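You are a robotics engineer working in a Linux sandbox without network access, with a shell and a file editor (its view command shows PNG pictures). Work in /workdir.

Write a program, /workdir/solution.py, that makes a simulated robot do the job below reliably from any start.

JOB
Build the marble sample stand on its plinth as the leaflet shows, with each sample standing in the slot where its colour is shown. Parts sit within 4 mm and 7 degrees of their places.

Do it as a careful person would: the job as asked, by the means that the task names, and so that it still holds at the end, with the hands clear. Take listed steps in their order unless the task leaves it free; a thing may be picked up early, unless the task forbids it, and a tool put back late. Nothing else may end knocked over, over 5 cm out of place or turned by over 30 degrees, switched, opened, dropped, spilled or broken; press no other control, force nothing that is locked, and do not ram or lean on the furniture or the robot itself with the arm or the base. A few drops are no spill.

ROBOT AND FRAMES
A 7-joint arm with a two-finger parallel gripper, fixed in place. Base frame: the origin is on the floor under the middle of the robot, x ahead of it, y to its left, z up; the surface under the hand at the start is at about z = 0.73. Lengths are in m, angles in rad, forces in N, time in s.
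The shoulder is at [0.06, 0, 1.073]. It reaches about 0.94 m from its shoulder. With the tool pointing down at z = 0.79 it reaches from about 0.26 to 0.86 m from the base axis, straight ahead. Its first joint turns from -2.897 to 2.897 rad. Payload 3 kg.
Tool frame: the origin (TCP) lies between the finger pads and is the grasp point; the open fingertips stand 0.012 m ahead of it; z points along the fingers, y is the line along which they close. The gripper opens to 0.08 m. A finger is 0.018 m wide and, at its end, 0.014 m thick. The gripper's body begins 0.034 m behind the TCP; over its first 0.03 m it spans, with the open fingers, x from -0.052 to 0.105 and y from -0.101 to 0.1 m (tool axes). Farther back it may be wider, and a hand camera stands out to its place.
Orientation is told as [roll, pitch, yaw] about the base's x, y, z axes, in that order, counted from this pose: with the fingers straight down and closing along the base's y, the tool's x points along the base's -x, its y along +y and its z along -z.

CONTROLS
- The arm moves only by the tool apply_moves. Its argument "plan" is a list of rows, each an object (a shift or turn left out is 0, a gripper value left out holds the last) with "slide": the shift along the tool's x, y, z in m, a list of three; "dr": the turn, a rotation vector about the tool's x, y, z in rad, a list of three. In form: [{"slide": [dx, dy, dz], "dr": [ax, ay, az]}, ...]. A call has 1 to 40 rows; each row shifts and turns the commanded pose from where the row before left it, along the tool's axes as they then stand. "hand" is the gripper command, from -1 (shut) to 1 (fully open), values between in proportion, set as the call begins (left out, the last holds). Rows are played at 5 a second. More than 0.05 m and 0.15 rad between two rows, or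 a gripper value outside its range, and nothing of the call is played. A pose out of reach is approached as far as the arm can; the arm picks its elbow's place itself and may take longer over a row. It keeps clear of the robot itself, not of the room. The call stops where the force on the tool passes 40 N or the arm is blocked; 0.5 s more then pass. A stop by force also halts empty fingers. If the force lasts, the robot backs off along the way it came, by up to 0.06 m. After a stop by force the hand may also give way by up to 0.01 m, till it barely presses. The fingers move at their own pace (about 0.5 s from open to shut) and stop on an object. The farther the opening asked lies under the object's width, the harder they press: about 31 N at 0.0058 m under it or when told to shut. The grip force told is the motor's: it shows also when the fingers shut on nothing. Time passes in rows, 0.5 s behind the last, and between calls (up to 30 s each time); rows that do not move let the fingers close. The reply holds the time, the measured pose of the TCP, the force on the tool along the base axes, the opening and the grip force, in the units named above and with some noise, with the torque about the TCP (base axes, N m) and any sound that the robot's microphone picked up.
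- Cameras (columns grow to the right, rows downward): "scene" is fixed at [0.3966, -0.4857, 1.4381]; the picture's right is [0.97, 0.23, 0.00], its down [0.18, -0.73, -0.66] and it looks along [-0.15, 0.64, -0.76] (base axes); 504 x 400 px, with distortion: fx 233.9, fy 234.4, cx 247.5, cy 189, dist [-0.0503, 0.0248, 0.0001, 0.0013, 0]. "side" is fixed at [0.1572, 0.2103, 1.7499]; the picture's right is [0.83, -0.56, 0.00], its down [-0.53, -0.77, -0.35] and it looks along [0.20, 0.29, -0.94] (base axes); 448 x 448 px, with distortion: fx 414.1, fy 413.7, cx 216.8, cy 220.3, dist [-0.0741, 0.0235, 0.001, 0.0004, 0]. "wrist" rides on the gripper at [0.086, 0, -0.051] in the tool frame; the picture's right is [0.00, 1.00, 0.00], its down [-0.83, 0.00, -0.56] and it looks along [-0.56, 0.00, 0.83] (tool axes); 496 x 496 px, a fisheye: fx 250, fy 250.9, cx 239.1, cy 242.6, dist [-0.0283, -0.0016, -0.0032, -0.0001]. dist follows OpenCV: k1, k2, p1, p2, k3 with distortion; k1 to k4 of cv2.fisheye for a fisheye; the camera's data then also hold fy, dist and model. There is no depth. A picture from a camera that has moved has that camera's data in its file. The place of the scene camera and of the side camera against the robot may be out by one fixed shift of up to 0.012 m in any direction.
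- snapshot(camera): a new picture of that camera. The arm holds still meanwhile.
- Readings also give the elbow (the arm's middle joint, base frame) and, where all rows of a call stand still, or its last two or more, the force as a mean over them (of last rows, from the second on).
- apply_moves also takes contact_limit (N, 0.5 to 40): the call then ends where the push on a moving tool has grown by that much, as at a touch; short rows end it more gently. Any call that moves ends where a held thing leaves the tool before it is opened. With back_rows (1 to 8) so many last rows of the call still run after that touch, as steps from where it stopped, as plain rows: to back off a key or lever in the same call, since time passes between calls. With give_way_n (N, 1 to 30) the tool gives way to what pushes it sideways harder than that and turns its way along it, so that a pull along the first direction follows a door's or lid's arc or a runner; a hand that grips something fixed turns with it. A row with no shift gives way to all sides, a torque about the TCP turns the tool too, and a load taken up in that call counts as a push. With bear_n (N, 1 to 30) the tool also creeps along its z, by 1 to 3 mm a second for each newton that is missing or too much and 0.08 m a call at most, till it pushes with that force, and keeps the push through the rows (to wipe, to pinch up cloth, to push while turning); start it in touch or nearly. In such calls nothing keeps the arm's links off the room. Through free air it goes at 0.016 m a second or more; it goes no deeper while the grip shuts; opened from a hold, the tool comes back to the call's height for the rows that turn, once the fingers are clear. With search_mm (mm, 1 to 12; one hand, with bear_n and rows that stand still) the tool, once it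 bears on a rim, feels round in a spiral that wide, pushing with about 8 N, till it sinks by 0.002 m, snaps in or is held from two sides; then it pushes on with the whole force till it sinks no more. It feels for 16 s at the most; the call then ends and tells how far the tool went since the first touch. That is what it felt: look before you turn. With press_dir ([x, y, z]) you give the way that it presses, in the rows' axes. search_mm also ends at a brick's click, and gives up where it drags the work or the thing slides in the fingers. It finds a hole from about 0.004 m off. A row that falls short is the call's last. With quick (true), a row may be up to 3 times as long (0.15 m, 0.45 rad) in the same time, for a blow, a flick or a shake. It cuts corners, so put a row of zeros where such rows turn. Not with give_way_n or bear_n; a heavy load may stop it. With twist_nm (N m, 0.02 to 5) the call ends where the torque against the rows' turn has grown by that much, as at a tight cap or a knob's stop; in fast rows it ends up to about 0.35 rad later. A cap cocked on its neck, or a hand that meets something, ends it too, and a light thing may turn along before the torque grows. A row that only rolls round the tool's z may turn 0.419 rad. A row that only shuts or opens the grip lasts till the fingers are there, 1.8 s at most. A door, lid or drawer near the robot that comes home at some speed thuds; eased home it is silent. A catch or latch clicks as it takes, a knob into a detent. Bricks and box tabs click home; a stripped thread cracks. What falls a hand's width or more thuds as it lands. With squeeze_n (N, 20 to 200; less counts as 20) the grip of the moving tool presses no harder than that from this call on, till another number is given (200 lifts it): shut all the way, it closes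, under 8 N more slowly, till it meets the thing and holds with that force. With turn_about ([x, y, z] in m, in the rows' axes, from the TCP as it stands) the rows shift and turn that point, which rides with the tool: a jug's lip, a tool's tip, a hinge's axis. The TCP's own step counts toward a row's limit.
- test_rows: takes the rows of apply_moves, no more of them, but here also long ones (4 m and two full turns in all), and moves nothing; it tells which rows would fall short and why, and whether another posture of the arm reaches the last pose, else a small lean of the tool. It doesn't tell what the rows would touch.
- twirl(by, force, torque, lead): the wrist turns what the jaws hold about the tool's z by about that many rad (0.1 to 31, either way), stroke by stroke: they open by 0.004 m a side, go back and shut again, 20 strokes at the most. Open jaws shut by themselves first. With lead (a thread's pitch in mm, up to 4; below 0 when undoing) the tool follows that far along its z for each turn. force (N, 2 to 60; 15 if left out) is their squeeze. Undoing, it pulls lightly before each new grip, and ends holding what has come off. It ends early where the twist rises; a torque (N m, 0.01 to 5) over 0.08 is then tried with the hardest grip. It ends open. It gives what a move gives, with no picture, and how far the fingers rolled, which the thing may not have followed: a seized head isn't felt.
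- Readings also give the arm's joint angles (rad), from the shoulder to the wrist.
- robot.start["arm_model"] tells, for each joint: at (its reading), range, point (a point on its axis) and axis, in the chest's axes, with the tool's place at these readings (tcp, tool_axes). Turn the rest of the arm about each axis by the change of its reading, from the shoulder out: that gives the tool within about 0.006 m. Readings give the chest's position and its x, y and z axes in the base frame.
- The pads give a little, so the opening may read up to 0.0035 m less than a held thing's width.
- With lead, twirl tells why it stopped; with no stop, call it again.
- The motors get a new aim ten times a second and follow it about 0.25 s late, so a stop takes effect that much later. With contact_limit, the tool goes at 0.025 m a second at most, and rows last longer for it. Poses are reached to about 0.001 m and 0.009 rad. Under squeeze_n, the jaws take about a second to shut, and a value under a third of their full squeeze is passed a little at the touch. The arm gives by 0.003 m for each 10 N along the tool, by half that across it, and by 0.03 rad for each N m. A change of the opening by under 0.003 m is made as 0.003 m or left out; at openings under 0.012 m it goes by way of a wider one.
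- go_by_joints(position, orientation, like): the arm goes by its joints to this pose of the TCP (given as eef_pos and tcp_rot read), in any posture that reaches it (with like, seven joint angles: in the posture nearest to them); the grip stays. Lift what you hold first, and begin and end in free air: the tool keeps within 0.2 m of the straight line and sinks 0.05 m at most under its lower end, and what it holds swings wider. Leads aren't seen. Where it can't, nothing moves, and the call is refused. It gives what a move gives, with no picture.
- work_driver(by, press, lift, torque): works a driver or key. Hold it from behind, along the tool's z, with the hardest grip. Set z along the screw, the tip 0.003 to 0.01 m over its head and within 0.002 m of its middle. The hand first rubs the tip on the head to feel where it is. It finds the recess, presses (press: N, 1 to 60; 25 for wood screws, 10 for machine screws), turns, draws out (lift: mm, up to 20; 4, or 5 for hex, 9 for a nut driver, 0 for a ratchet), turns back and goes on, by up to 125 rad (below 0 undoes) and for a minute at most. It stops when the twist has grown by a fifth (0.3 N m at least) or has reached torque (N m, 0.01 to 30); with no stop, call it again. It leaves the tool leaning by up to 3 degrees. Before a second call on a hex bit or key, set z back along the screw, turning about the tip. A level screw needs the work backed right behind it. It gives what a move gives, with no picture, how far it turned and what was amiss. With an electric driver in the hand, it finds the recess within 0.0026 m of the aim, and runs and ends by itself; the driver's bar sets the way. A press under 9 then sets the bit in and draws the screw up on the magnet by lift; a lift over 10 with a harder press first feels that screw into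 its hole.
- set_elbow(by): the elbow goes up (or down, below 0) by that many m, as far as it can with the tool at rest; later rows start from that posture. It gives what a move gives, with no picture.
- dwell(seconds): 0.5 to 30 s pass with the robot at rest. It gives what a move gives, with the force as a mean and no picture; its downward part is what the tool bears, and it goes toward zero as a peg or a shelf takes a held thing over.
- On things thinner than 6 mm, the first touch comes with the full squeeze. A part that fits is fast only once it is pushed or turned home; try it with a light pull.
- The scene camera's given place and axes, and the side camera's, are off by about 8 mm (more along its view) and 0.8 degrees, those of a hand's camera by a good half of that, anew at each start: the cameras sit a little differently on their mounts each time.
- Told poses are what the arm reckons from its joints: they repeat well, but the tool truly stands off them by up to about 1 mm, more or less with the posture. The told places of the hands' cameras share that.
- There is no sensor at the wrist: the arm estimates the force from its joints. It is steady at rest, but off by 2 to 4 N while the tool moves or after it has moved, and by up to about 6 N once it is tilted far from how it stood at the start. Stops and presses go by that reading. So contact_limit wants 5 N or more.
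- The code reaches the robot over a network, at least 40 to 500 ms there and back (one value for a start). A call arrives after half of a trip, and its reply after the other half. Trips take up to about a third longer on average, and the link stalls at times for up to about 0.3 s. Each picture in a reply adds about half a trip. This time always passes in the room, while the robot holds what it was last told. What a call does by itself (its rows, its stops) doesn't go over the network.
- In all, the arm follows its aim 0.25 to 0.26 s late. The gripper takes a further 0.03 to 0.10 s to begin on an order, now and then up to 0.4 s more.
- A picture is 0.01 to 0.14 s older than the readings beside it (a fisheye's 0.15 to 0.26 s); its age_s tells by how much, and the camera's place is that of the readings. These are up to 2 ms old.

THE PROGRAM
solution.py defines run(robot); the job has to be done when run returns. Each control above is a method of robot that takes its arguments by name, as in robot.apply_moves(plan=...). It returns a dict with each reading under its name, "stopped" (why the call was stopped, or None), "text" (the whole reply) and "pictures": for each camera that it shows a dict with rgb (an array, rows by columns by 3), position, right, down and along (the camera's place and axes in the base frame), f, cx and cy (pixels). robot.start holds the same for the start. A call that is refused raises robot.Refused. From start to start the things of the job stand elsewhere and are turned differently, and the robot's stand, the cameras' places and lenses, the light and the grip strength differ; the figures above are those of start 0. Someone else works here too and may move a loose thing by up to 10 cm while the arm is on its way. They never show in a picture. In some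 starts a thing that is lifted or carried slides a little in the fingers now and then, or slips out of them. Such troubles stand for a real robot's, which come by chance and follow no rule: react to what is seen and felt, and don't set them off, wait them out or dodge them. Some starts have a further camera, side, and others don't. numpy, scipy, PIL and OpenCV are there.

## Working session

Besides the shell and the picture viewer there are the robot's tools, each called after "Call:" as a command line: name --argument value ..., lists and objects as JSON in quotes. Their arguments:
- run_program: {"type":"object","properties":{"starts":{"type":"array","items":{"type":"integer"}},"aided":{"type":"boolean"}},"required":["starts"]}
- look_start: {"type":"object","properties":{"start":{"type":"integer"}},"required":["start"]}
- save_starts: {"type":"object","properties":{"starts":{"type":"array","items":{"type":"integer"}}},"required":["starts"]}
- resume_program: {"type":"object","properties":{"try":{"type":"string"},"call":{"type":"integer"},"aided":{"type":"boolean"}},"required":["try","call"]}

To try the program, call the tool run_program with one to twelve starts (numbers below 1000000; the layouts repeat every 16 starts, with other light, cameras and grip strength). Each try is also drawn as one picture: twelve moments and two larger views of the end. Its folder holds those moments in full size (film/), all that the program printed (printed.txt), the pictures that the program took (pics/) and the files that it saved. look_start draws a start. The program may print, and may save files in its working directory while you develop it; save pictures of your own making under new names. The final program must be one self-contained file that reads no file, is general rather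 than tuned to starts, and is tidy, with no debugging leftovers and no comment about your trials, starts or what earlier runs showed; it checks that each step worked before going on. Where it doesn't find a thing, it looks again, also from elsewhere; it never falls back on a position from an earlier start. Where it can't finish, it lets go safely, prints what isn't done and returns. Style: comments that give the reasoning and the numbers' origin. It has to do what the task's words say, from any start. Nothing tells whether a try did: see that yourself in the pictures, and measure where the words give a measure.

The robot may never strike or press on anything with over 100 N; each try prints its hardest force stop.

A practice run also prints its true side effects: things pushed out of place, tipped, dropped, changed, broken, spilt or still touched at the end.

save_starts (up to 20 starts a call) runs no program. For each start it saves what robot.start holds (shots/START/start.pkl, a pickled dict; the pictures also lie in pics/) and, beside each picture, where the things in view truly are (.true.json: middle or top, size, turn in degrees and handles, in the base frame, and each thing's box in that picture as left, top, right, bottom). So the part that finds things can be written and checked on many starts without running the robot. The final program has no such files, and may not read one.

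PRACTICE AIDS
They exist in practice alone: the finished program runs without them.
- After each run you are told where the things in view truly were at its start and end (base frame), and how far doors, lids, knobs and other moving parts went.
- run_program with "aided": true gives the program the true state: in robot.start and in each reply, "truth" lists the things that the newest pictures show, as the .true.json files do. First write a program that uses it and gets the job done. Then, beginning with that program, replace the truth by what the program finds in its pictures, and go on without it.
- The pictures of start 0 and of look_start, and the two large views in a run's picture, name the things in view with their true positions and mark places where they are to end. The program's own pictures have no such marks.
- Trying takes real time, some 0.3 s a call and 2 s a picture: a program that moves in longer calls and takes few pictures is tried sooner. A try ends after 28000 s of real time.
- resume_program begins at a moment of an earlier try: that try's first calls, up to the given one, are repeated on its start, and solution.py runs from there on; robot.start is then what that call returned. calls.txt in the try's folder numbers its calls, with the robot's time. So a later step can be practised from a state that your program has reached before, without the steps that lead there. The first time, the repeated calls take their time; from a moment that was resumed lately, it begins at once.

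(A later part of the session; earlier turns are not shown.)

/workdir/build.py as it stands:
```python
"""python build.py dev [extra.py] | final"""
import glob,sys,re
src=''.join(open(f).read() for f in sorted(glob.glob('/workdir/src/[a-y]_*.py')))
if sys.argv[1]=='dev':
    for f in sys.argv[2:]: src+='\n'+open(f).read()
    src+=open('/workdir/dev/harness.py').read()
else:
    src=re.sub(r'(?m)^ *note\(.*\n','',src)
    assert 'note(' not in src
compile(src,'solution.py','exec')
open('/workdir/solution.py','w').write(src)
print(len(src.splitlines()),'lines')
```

```bash
cd /workdir && cat src/e_arm.py src/f_plan.py
```

```text
SHOULDER = np.array([0.06, 0.0, 1.073])
STILL = {"slide": [0.0, 0.0, 0.0]}


def tool_at(x=0.0, y=0.0, z=0.0, yaw=0.0, tilt=0.0, lean=0.0):
    """A tool pose in a part's frame (mm, degrees). With no yaw the camera is at the part's front.

    Tilt is about the line along which the fingers close, and lowers the camera; lean is across it.
    """
    return (shift(x * MM, y * MM, z * MM) @ turn(Z * (90 + yaw) * DEG) @ turn(X * lean * DEG)
            @ turn(-Y * tilt * DEG) @ DOWN)


def looking_at(x, y, z, away, yaw=0.0, slant=20.0):
    """The tool pose that shows a point of a part's frame from `away` mm, `slant` off the vertical.

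    With the tool upright, what the hand leaves free of the picture is centred at 20 degrees.
    """
    pose = tool_at(yaw=yaw, tilt=slant - 20)
    ray = apply(turn(Z * yaw * DEG) @ turn(X * slant * DEG), -Z)
    return shift(*(np.array([x, y, z]) - away * ray) * MM - apply(pose, MOUNT[:3, 3])) @ pose


def over(tool, height):
    """A tool pose raised in the plane between the fingers, so that they pass a leaning part."""
    up = Z - tool[2, 1] * tool[:3, 1]
    return shift(*up * height / up[2]) @ tool


def wrist(pose):
    """For a pose of the tool: the wrist's distance from the shoulder, and the last two joints.

    By the arm's model the wrist lies 0.21 m behind the TCP and 0.088 m off the tool's axis. The
    elbow is up, 0.327 m from the shoulder and 0.393 m from the wrist, 0.21 rad off the forearm.
    """
    shoulder = apply(inv(pose), SHOULDER)
    angle = bearing_of(shoulder)
    out = apply(pose, np.array([0.088 * np.cos(angle), 0.088 * np.sin(angle), -0.21])) - SHOULDER
    stretch, level_out = np.linalg.norm(out), np.linalg.norm(out[:2])
    cosine = (stretch ** 2 + 0.393 ** 2 - 0.327 ** 2) / (2 * 0.393 * stretch)
    forearm = np.arctan2(-out[2], level_out) + 0.21 + np.arccos(np.clip(cosine, -1, 1))
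    bend = np.arctan2(-pose[2, 2], pose[:2, 2] @ out[:2] / level_out) - forearm
    return stretch, bend, wrap(np.pi / 4 - angle) - np.pi / 4


def reachable(pose, reach=0.70, fold=0.2):
    """The arm stretches to 0.719 m. The wrist bends to -0.57 and turns from -3.65 to 2.08 rad."""
    stretch, bend, angle = wrist(pose)
    return (fold < stretch < reach and bend > -0.5 and -3.5 < angle < 1.95
            and np.linalg.norm(pose[:2, 3] - SHOULDER[:2]) > 0.24)


def between(a, b, spacing=0.045, swing=0.13):
    """Poses from a to b in a straight line, turning the way round that the last joint allows."""
    def split(pose):
        z, w = Rotation.from_matrix((pose @ DOWN)[:3, :3]).as_quat()[2:]
        bearing = bearing_of(pose[:3, 3] - SHOULDER) + np.pi / 4
        yaw = bearing + wrap(2 * np.arctan2(z, w) - bearing)
        return np.r_[pose[:3, 3], as_six(turn(-Z * yaw) @ pose @ DOWN)[3:], yaw]

    first, change = split(a), split(b) - split(a)
    count = int(np.ceil(max(np.linalg.norm(change[:3]) / spacing,
                            (np.linalg.norm(change[3:6]) + abs(change[6])) / swing, 1e-6)))
    sevens = first + change * np.linspace(0, 1, count + 1)[1:, None]
    return [shift(*s[:3]) @ turn(Z * s[6]) @ turn(s[3:6]) @ DOWN for s in sevens]


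class Arm:
    """Moves the tool to poses in the base frame and takes pictures with the wrist camera."""

    def __init__(self, robot):
        self.robot = robot
        self.mount, self.mount_error, self.told_mounts = MOUNT, np.eye(4), []
        # The told places of tool and camera disagree by up to 1 mm, though they are one body.
        # All is measured with the camera, so the tool's pose is counted from the camera's.
        self.to_camera = np.eye(4)
        self.take(robot.start)
        self.aim, self.landings, self.cramped = self.reading, 0, False

    def take(self, reply):
        turned = np.eye(4)
        turned[:3, :3] = Rotation.from_euler("xyz", reply["tcp_rot"]).as_matrix()
        self.reading = shift(*reply["eef_pos"]) @ turned @ DOWN
        self.width, self.force = reply["grip_width"], np.array(reply["ft_force"])
        self.stopped, self.joints = reply["stopped"], reply["joint angles"]

    def call(self, control, **arguments):
        try:
            self.take(control(**arguments))
        except self.robot.Refused as refusal:
            self.aim, self.landings = self.reading, 0
            raise Trouble(f"the robot refused a move ({refusal})") from refusal

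    @property
    def pose(self):
        return self.reading @ self.to_camera

    @property
    def target(self):
        return self.aim @ self.to_camera

    def look(self, picture=None):
        picture = picture or self.robot.snapshot(camera="wrist")["pictures"]["wrist"]
        view = View(picture, self.width, self.mount_error, self.mount)
        self.to_camera = inv(self.reading) @ view.hand
        self.told_mounts.append(apply(inv(self.reading), view.told[:3, 3]))
        return view

    def fix_mount(self):
        """Takes the camera's told place on the hand from all pictures so far."""
        self.remount(np.mean(self.told_mounts, 0) - self.mount[:3, 3])

    def remount(self, offset):
        self.mount, self.to_camera = shift(*offset) @ self.mount, self.to_camera @ shift(*-offset)

    def play(self, poses, rest=0, **options):
        """Runs through poses, one a row, and then rests for some rows. False if it was stopped."""
        rows, begin = [], self.aim
        for pose in poses:
            pose = pose @ inv(self.to_camera)
            six = as_six(inv(self.aim) @ pose)
            rows.append({"slide": six[:3].tolist(), "dr": six[3:].tolist()})
            self.aim = pose
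        rows += [STILL] * rest
        for first in range(0, len(rows), 40):
            self.call(self.robot.apply_moves, plan=rows[first:first + 40], **options)
            if self.stopped:
                break
        # Rows add to the commanded pose, which is never told. After a long way or a stop, the
        # reading is the best guess of it; over short ways the readings' scatter is averaged out.
        far = np.linalg.norm(as_six(inv(begin) @ self.aim) * [1, 1, 1, 0.2, 0.2, 0.2]) > 0.03
        self.landings = 0 if far or self.stopped else min(self.landings + 1, 2)
        self.miss = as_six(inv(self.aim) @ self.reading)
        self.aim = step(as_six(self.aim @ step(self.miss / (self.landings + 1))))
        return not self.stopped

    def line(self, targets, **pace):
        poses = [self.target]
        for target in targets:
            # The arm follows 0.25 s late, so a pause at each corner keeps it from being cut.
            poses += [poses[-1]] * (len(poses) > 1) + between(poses[-1], target, **pace)
        return poses[1:]

    def go(self, *targets, rest=2, spacing=0.045, **options):
        """Goes through free air."""
        if not self.play(self.line(targets, spacing=spacing), rest, **options):
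            raise Trouble(f"the arm was stopped on its way ({self.stopped})")
        if np.linalg.norm(self.miss[:3]) > 6 * MM or np.linalg.norm(self.miss[3:]) > 3 * DEG:
            self.cramped = True
            raise Trouble("the arm fell short of its aim")

    def unwind(self):
        """Takes the arm back to its first posture if it has worked itself into a joint's end, or
        its elbow round to the side. Such a move may sink by 0.05 m, so it is made 0.4 m up."""
        if self.cramped or abs(self.joints[2]) > 1.3:
            start, self.cramped = self.robot.start, False
            with suppress(Trouble):
                if self.play(self.line([raised(self.pose, max(1.13 - self.pose[2, 3], 0))])):
                    self.call(self.robot.go_by_joints, position=[*start["eef_pos"][:2], 1.13],
                              orientation=list(start["tcp_rot"]), like=list(start["joint angles"]))
            self.aim, self.landings = self.reading, 0

    def settle(self, target):
        """Goes to a pose close by. Joints at rest stick, so a small detour sets them all moving."""
        detour = shift(2 * MM, 2 * MM, 5 * MM) @ target @ turn(np.full(3, 0.015))
        if not self.play(self.line([detour, target]), 4):
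            raise Trouble(f"the arm was stopped on its way ({self.stopped})")

    def feel(self, *legs, limit=7.0):
        """Creeps through (pose, metres a row) legs until something is touched. True if it was."""
        poses = [self.target]
        for target, spacing in legs:
            poses += between(poses[-1], target, spacing, 10 * spacing)
        return not self.play(poses[1:], contact_limit=limit)

    def bear(self, poses, rest=0, **options):
        """Runs through poses while the tool presses down with 8 N, which may take it lower."""
        self.play(poses, rest, bear_n=8, press_dir=(-self.reading[2, :3]).tolist(), **options)
        self.aim, self.landings = self.reading, 0

    def open(self, width):
        self.play([], 1, hand=float(np.clip(width / 0.04 - 1, -1, 1)))


class Part:
    """A thing on the table.

    looks: the test for its colour.  base: the holder or plinth that it stands in, if any.
    seats: for a part of the stand, the things that carry it there, each with its place on them.
    lost: whether its pose is only the last one known.  veins: the pattern on a sample's front.
    """

    def __init__(self, name, shape, pose, looks, base=None):
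        self.name, self.shape, self.pose, self.looks, self.base = name, shape, pose, looks, base
        self.seats, self.lost, self.failed_grips, self.veins = [], False, [], None
        self.home = (base, inv(base.pose) @ pose) if base else None

    def middle(self):
        return apply(self.pose, self.shape.centre)

    def rests_on(self, part):
        return any(host is part for host, _ in self.seats)

    def goal(self):
        """Its place in the stand: in one seat, or across two."""
        places = [host.pose @ seat for host, seat in self.seats]
        if len(places) == 1:
            return places[0]
        left, right = (place[:3, 3] for place in places)
        across = right - left
        return (shift(*(left + right) / 2) @ turn(Z * bearing_of(across))
                @ turn(-Y * np.arcsin(across[2] / np.linalg.norm(across))))

    def misses(self, pose):
        """How far the corners of its foot are from their places, along the stand's axes."""
        return apply(inv(self.goal()) @ pose, CORNERS[self.shape]) - CORNERS[self.shape]

    def stands_at(self, place, pose):
        """Whether pose is at a place, with some of the 4 mm and 7 degrees allowed to spare."""
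        error, corners = inv(place) @ pose, CORNERS[self.shape]
        return (np.linalg.norm(apply(error, corners) - corners, axis=1).max() < 3.3 * MM
                and np.linalg.norm(as_six(error)[3:]) < 5 * DEG)


def posed(parts):
    return [(part.shape, part.pose) for part in parts]


# How far each part sinks from the first touch of its seat to the floor.
SINK = {CHEEK: CHEEK_DEPTH * MM, SAMPLE: SAMPLE_DEPTH * MM, RAIL: (12 + RAIL_NOTCH) * MM,
        HEADER: (174 - FORK[1] + HEADER_NOTCH) * MM}
# The poses, counted from its place, through which a part goes in. The first is 3 mm over the rim.
# A cheek is seen end on, which tells least where it is along its slot. So its heel goes in first,
# 2.5 mm short of the slot's end, is pushed back to that end, and then its toe is lowered.
HEEL_DOWN = shift(y=56 * MM) @ turn(-X * 3 * DEG) @ shift(y=-56 * MM)
WAYS_IN = {shape: [shift(z=sink + 3 * MM)] for shape, sink in SINK.items()}
WAYS_IN[CHEEK] = [shift(0, y * MM, (CHEEK_DEPTH + z) * MM) @ lean for y, z, lean in (
    (-2.5, 3, HEEL_DOWN), (-2.5, -3, HEEL_DOWN), (1.5, -3, HEEL_DOWN), (1.2, -4, HERE))]
# The far end of a rail or the header is hidden by the hand. So it is laid on the back rims of its
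# seats and drawn forward under light pressure: each end drops in as it comes over its seat.
NOTCH = {RAIL: RAIL_NOTCH * MM, HEADER: HEADER_NOTCH * MM}
SWEEP = ((0, 2), (1.5, 1.5), (1.5, -1.2), (-2, -2.5), (1, -3.5), (0, -4.5))
WAYS_IN.update({shape: WAYS_IN[shape] + [shift(0, y * MM, SINK[shape] - notch + z * MM)
                                         for y, z in SWEEP] for shape, notch in NOTCH.items()})
# The corners that must pass the rims of the seat.
CORNERS = {CHEEK: lattice([-6, 6], [-56, 56], [0]) * MM,
           SAMPLE: lattice([-25, 25], [-6, 6], [0]) * MM,
           RAIL: lattice([-CHEEK_X, CHEEK_X], [0], [-24]) * MM,
           HEADER: lattice([-CHEEK_X, CHEEK_X], [0], [0]) * MM}


def resting(shape, *turns):
    """Poses of a shape laid over the origin: upright, and turned by (axis, degrees) from that."""
    poses = [turn(axis * degrees * DEG) @ shift(*-shape.centre)
             for axis, degrees in ((X, 0), *turns)]
    return [raised(pose, -apply(pose, shape.skin)[:, 2].min()) for pose in poses]


# The ways in which a part can rest. One grip turns each into an earlier one.
ABOUT_X, ABOUT_Y = ((X, 90), (X, -90)), ((Y, 90), (Y, -90))
RESTS = {SAMPLE: resting(SAMPLE, *ABOUT_X, *ABOUT_Y, (X, 180)),
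         CHEEK: resting(CHEEK, (X, -90), *ABOUT_Y),
         RAIL: resting(RAIL, *ABOUT_Y, *ABOUT_X, (X, 180)),
         HEADER: resting(HEADER, *ABOUT_Y, *ABOUT_X)}
# The turns that leave a part's outline the same.
HALF_TURN = turn(Z * np.pi)
TWINS = {CHEEK: [HERE], HEADER: [HERE, HALF_TURN], RAIL: [HERE, HALF_TURN],
         SAMPLE: [shift(*SAMPLE.centre) @ flip @ turn(Y * angle) @ shift(*-SAMPLE.centre)
                  for flip in (HERE, HALF_TURN) for angle in all_round(360, 90)]}


class Grip:
    """One way to hold a part; figures in mm and degrees.

    tool: the tool's pose in the part's frame.  width: the part's thickness between the pads.
    cost: lower is better.  spare: the room beside each pad as the fingers come down.
    rock: how the part is tipped in its holder's play as it is taken.
    short: how far over the floor of its seat it is let go.
    """

    def __init__(self, tool, width, cost, spare=6.0, rock=0.0, short=0.0):
        self.tool, self.width, self.cost = tool, width * MM, cost
        self.short, self.opening = short * MM, (width + 2 * spare) * MM
        self.rock = shift(z=6 * MM) @ turn(X * rock * DEG) @ shift(z=-6 * MM)
        self.taking = self.rock @ tool
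        self.release = self.width + 6 * MM

    def suits(self, pose):
        """A slot's play lets a part be tipped up to 7 degrees off the upright, and no farther."""
        return self.rock[2, 1] == 0 or (pose @ self.rock)[2, 2] > np.cos(7 * DEG)


def tip_depth(tilt):
    """How far the lowest corner of a fingertip, 18 mm wide and 12 mm ahead, lies under the TCP."""
    return 12 * np.cos(tilt * DEG) + 9 * abs(np.sin(tilt * DEG))


def cheek_grips():
    # By its faces at the upper step, near its centre of mass, tilted to pass in front of the post.
    return [Grip(tool_at(0, y, z, tilt=tilt), 12, (abs(tilt - 30) + abs(y - 2) + z - 70) / 10)
            for tilt in (25, 30, 35, 40, 45) for y in (2, -4) for z in (70, 76)]


def rail_grips():
    # Across its width, with the fingertips 4 mm off the table.
    return [Grip(tool_at(x, 0, tip_depth(tilt) - 20, yaw, tilt), 28,
                 abs(x) / 20 + abs(tilt) / 8 + (6 - spare) / 2, spare)
            for x in (0, -15, 15, -31, 31, -50, 50, -70, 70) for yaw in (-90, 90)
            for tilt in (0, 12, -12, 24, -24) for spare in (6, 3)]


def header_grips():
    # By its faces. Held nearer to the camera's end, that end shows in the picture. It can be
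    # tipped forward in the rack's slot, which keeps the hand off what stands behind it.
    return [Grip(tool_at(side * x, 0, z, side * 90, tilt), 6,
                 abs(x - 45) / 25 + abs(tilt) / 15 + rock / 3 + (z - 36) / 6,
                 max(6, 3 + 0.75 * rock), rock)
            for side in (1, -1) for x in (45, 65, 80, 25, 0, -25, -45, -65, -80) for z in (36, 42)
            for tilt in (0, 10, 15, 20, 30, -15, -30) for rock in (0, 3, 6, 11, 16)]


def sample_grips():
    # By its narrow sides. A finger doesn't fit between two samples in the stand, so the last of a
    # row is held by its top 7 mm and let go in the slot, with the fingers just over its neighbours.
    grips = []
    for tilt in (0, 10, 20, 25, 30, 35, 40):
        ahead = np.clip(12 * np.sin(tilt * DEG) - 9 * np.cos(tilt * DEG), -3, 3) if tilt else 0
        for depth, short in ((20, 0), (15, 0), (7, 8.3)):
            tool = tool_at(0, -ahead * bool(short), 50 + tip_depth(tilt) - depth, 0, tilt)
            cost = short + tilt / 10 if short else abs(tilt - 10) / 15 + (20 - depth) / 5
            grips.append(Grip(tool, 50, cost, 5, short=short))
    return grips


# The grips that put a part into the stand.
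GRIPS = {CHEEK: cheek_grips(), RAIL: rail_grips(), HEADER: header_grips(), SAMPLE: sample_grips()}
# Where else a part can be pinched: the axis that the fingers close along, its width there, and
# spots in its middle plane, those near its centre of mass first.
RAIL_SPOTS = lattice([0, -31, 31, -62, 62, -90, 90, -104, 104], [0], [-12])
PINCHES = {
    SAMPLE: [(Y, 12, lattice([0, -12, 12], [0], [37, 25, 13])),
             (X, 50, lattice([0], [0], [25, 33, 17, 41, 9])),
             (Z, 50, lattice([0, -8, 8, -16, 16], [0], [25]))],
    CHEEK: [(X, 12, [(0, 10, 68), (0, -35, 28), (0, 0, 15), (0, 40, 15), (0, 46, 140)]),
            (Y, 64.5, [(0, 23.75, 68)]), (Y, 20, [(0, 46, 110), (0, 46, 140)])],
    RAIL: [(Y, 28, RAIL_SPOTS), (Z, 24, RAIL_SPOTS)],
    HEADER: [(Y, 6, lattice([0, -45, 45, -88, 88], [0], [34, 12])),
             (Z, 46, lattice([0, -45, 45, -88, 88], [0], [23]))]}


def pinches(shape, pose):
    """Grips on a part in any pose, to move it to a better place. The fingertips pass a spot by
    10 mm if there is room, and a hand tilted by about 45 degrees can give it a quarter turn."""
    grips = []
    for axis, width, spots in PINCHES[shape]:
        for closing in (pose[:3, :3] @ axis, pose[:3, :3] @ -axis):
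            if abs(closing[2]) > 0.65:
                continue
            down = (closing[2] * closing - Z) / np.sqrt(1 - closing[2] ** 2)
            hand = np.eye(4)
            hand[:3, :3] = np.c_[np.cross(closing, down), closing, down]
            for k, spot in enumerate(np.array(spots) * MM):
                hand[:3, 3] = apply(pose, spot)
                for tilt, past, spare in lattice([0, -20, 20, -40, 40, -45, 45, -50, 50],
                                                 [10, 4.5, 2], [6, 3]):
                    tool = hand @ shift(z=(past - tip_depth(tilt)) * MM) @ turn(Y * tilt * DEG)
                    cost = k / 5 + abs(tilt) / 20 + (10 - past) / 3 + (6 - spare) / 2
                    grips.append(Grip(inv(pose) @ tool, width, cost + 3 * abs(closing[2]), spare))
    return grips


BODY_SKIN = skin(np.r_[HAND_BODY, HAND_CAMERA], 6 * MM)
LIFT = 0.04     # the hand comes down this far to take a part, and goes up as far on leaving it


def strain(tool):
    """A cost for poses near the limits of the arm; infinite beyond them."""
    if tool[2, 2] > -0.5 or not (reachable(tool, 0.713) and reachable(over(tool, LIFT), 0.713)):
        return np.inf
    stretch, bend, angle = wrist(tool)
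    return ((max(stretch - 0.66, 0) / 0.02) ** 2 + max(0.35 - stretch, 0) / 0.04
            + max(-bend, 0) * 4 + max(abs(angle + np.pi / 4) - 1.8, 0) * 2)


@cache
def finger_skin(opening):
    return skin(fingers(opening), 5 * MM)


class Space:
    """The room that the table and some things, given as (shape, pose), leave for the hand."""

    FAR = 0.03      # as good as any greater distance

    def __init__(self, things, table):
        self.things, self.table = things, table
        corners = np.reshape([apply(pose, shape.corners) for shape, pose in things], (-1, 8, 3))
        self.low, self.high = corners.min(1) - self.FAR, corners.max(1) + self.FAR

    def gap(self, points):
        """The least distance of points from anything."""
        least = min(self.FAR, points[:, 2].min() - self.table)
        points = points[points[:, 2] < self.high[:, 2].max(initial=0)]
        near = (self.low < points.max(0, initial=-9)) & (self.high > points.min(0, initial=9))
        for shape, pose in compress(self.things, near.all(1)):
            local = apply(inv(pose), points)
            local = local[((local > shape.bounds[:, 0] - least)
                           & (local < shape.bounds[:, 1] + least)).all(1)]
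            if least > 0 and len(local):
                least = min(least, distance(shape.solids, local).min())
        return least

    def room(self, tool, opening, load=None, need=-np.inf):
        """How near the hand, and what it holds, comes to things. Fingers may come nearer."""
        least = self.gap(apply(tool, finger_skin(round(opening, 4)))) + 3.5 * MM
        if least > need:
            body = BODY_SKIN if load is None else np.r_[BODY_SKIN, load]
            least = min(least, self.gap(apply(tool, body)))
        return least

    def admits(self, tool, opening):
        """Whether the open hand can come straight down to tool."""
        return all(self.room(over(tool, up), opening, need=4 * MM) > 4 * MM
                   for up in (0, 0.015, LIFT))

    def beside(self, shape, pose):
        return Space(self.things + [(shape, pose)], self.table)

    def route(self, start, target, opening, load=None):
        """Up, across and down to target, 15 mm clear of things and no higher than need be."""
        def free(a, b, need):
            return all(reachable(pose, 0.715) and self.room(pose, opening, load) > need
                       for pose in between(a, b, 0.02, 0.1))

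        ends = [self.room(end, opening, load) for end in (start, target)]
        if ends[0] < 3 * MM and reachable(raised(start, 0.02), 0.715):
            # In or close to a seat, nothing may move sideways.
            return [raised(start, 0.02)] + self.route(raised(start, 0.02), target, opening, load)
        if ends[0] > 15 * MM and free(start, target, 15 * MM):
            return [target]
        ends = [np.clip(end - MM, MM, 4 * MM) for end in ends]
        top = max(start[2, 3], target[2, 3])
        # At the edges of its reach the arm can't rise without making for the middle of it.
        for up, back in sorted(lattice(np.arange(0, 0.25, 0.03), [0, 0.04, 0.08, 0.14]), key=sum):
            via = []
            for end in (start, target):
                inward = np.r_[SHOULDER[:2] - end[:2, 3], 0]
                inward *= np.sign(np.linalg.norm(inward) - 0.45) / np.linalg.norm(inward)
                via.append(shift(*inward * back) @ raised(end, top + up - end[2, 3]))
            if (free(via[0], via[0], 15 * MM) and free(via[0], via[1], 15 * MM)
                    and free(start, via[0], ends[0]) and free(via[1], target, ends[1])):
                return via + [target]
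        raise Trouble("there is no free way for the hand")

    def moves(self, part, poses, grips, places):
        """Yields (pose, grip, place) for the ways to bring a part to a place, best first.

        The places are all the same way up. Several poses are twins of one another.
        """
        def leaving(grip, place):
            return raised(place, grip.short) @ grip.tool

        options, bare = [], Space([], self.table)
        for grip in grips:
            if places and leaving(grip, places[0])[2, 2] < -0.5:
                cost = grip.cost + (strain(leaving(grip, places[0])) if len(places) == 1 else 0)
                failed = sum(np.allclose(g.tool, grip.tool, atol=0.02) for g in part.failed_grips)
                options += [(cost + failed + strain(pose @ grip.taking), pose, grip)
                            for pose in poses if grip.suits(pose)]
        for cost, pose, grip in sorted(options, key=lambda option: option[0]):
            if cost == np.inf or not bare.admits(leaving(grip, places[0]), grip.release):
                continue
            if self.beside(part.shape, pose @ grip.rock).admits(pose @ grip.taking, grip.opening):
                for place in self.ways_down(part, grip.tool, grip.release, places, grip.short):
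                    yield pose, grip, place

    def ways_down(self, part, tool, opening, places, short=0.0):
        """Yields the places where a part can be let go, those that suit the arm best first."""
        tools = [raised(place, short) @ tool for place in places]
        for cost, k in sorted((strain(tool), k) for k, tool in enumerate(tools)):
            if cost < np.inf and self.beside(part.shape, places[k]).admits(tools[k], opening):
                yield places[k]

    def way_out(self, part, toward):
        """How to draw a part into the open: the pose of shut fingers on it, and a level shift.

        The best way gains most room round the part, and leads toward a point of the free table.
        The part may graze things by 3 mm, since that only turns it.
        """
        shape, back = part.shape, inv(part.pose)
        above = apply(part.pose, shape.core.mean(0)) + 0.2 * Z
        top = above - Z * entry(shape.solids, apply(back, above), -back[None, :3, 2])
        points, floating = apply(raised(part.pose, 3 * MM), shape.skin), Space(self.things, 0)
        lengths, ways = np.arange(0, 0.13, 0.01), []
        for aside in all_round(181, 15) - np.pi / 2:
            steps = np.outer(lengths, apply(turn(Z * (bearing_of(toward - top) + aside)), X))
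            gaps = np.array([floating.gap(points + at) for at in steps])
            gains = gaps - gaps[0] + lengths * (np.cos(aside) - 0.5) / 4
            gains *= np.minimum.accumulate(gaps) > -3 * MM
            ways.append((gains.max(), steps[:gains.argmax() + 1]))
        tools = [shift(*top) @ tool_at(0, 0, tip_depth(tilt), yaw, tilt)
                 for tilt in (0, 20, 40) for yaw in range(0, 360, 30)]
        tools.sort(key=lambda tool: strain(tool) + 10 * tool[2, 2])
        for gain, steps in sorted(ways, key=lambda way: -way[0]):
            for tool in tools if gain > 5 * MM else ():
                if all(strain(shift(*at) @ tool) < 6 and self.admits(shift(*at) @ tool, MM)
                       for at in steps):
                    return tool, shift(*steps[-1])
        raise Trouble("there is no room to grip it")
```

```bash
cd /workdir && python build.py final && cp -r src old/src_v10 && cp solution.py old/solution_final_030.py && python -m pyflakes solution.py 2>&1 | head; grep -n 'open(\|truth\|pickle\|note' solution.py | head -20
```

```text
2044 lines
python3.13: No module named pyflakes
1018:    def open(self, width):
1728:            self.arm.open(opening)
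1802:        arm.open(0)
1919:        self.arm.open(hold.grip.release)
1965:            arm.open(arm.width + 6 * MM)
```

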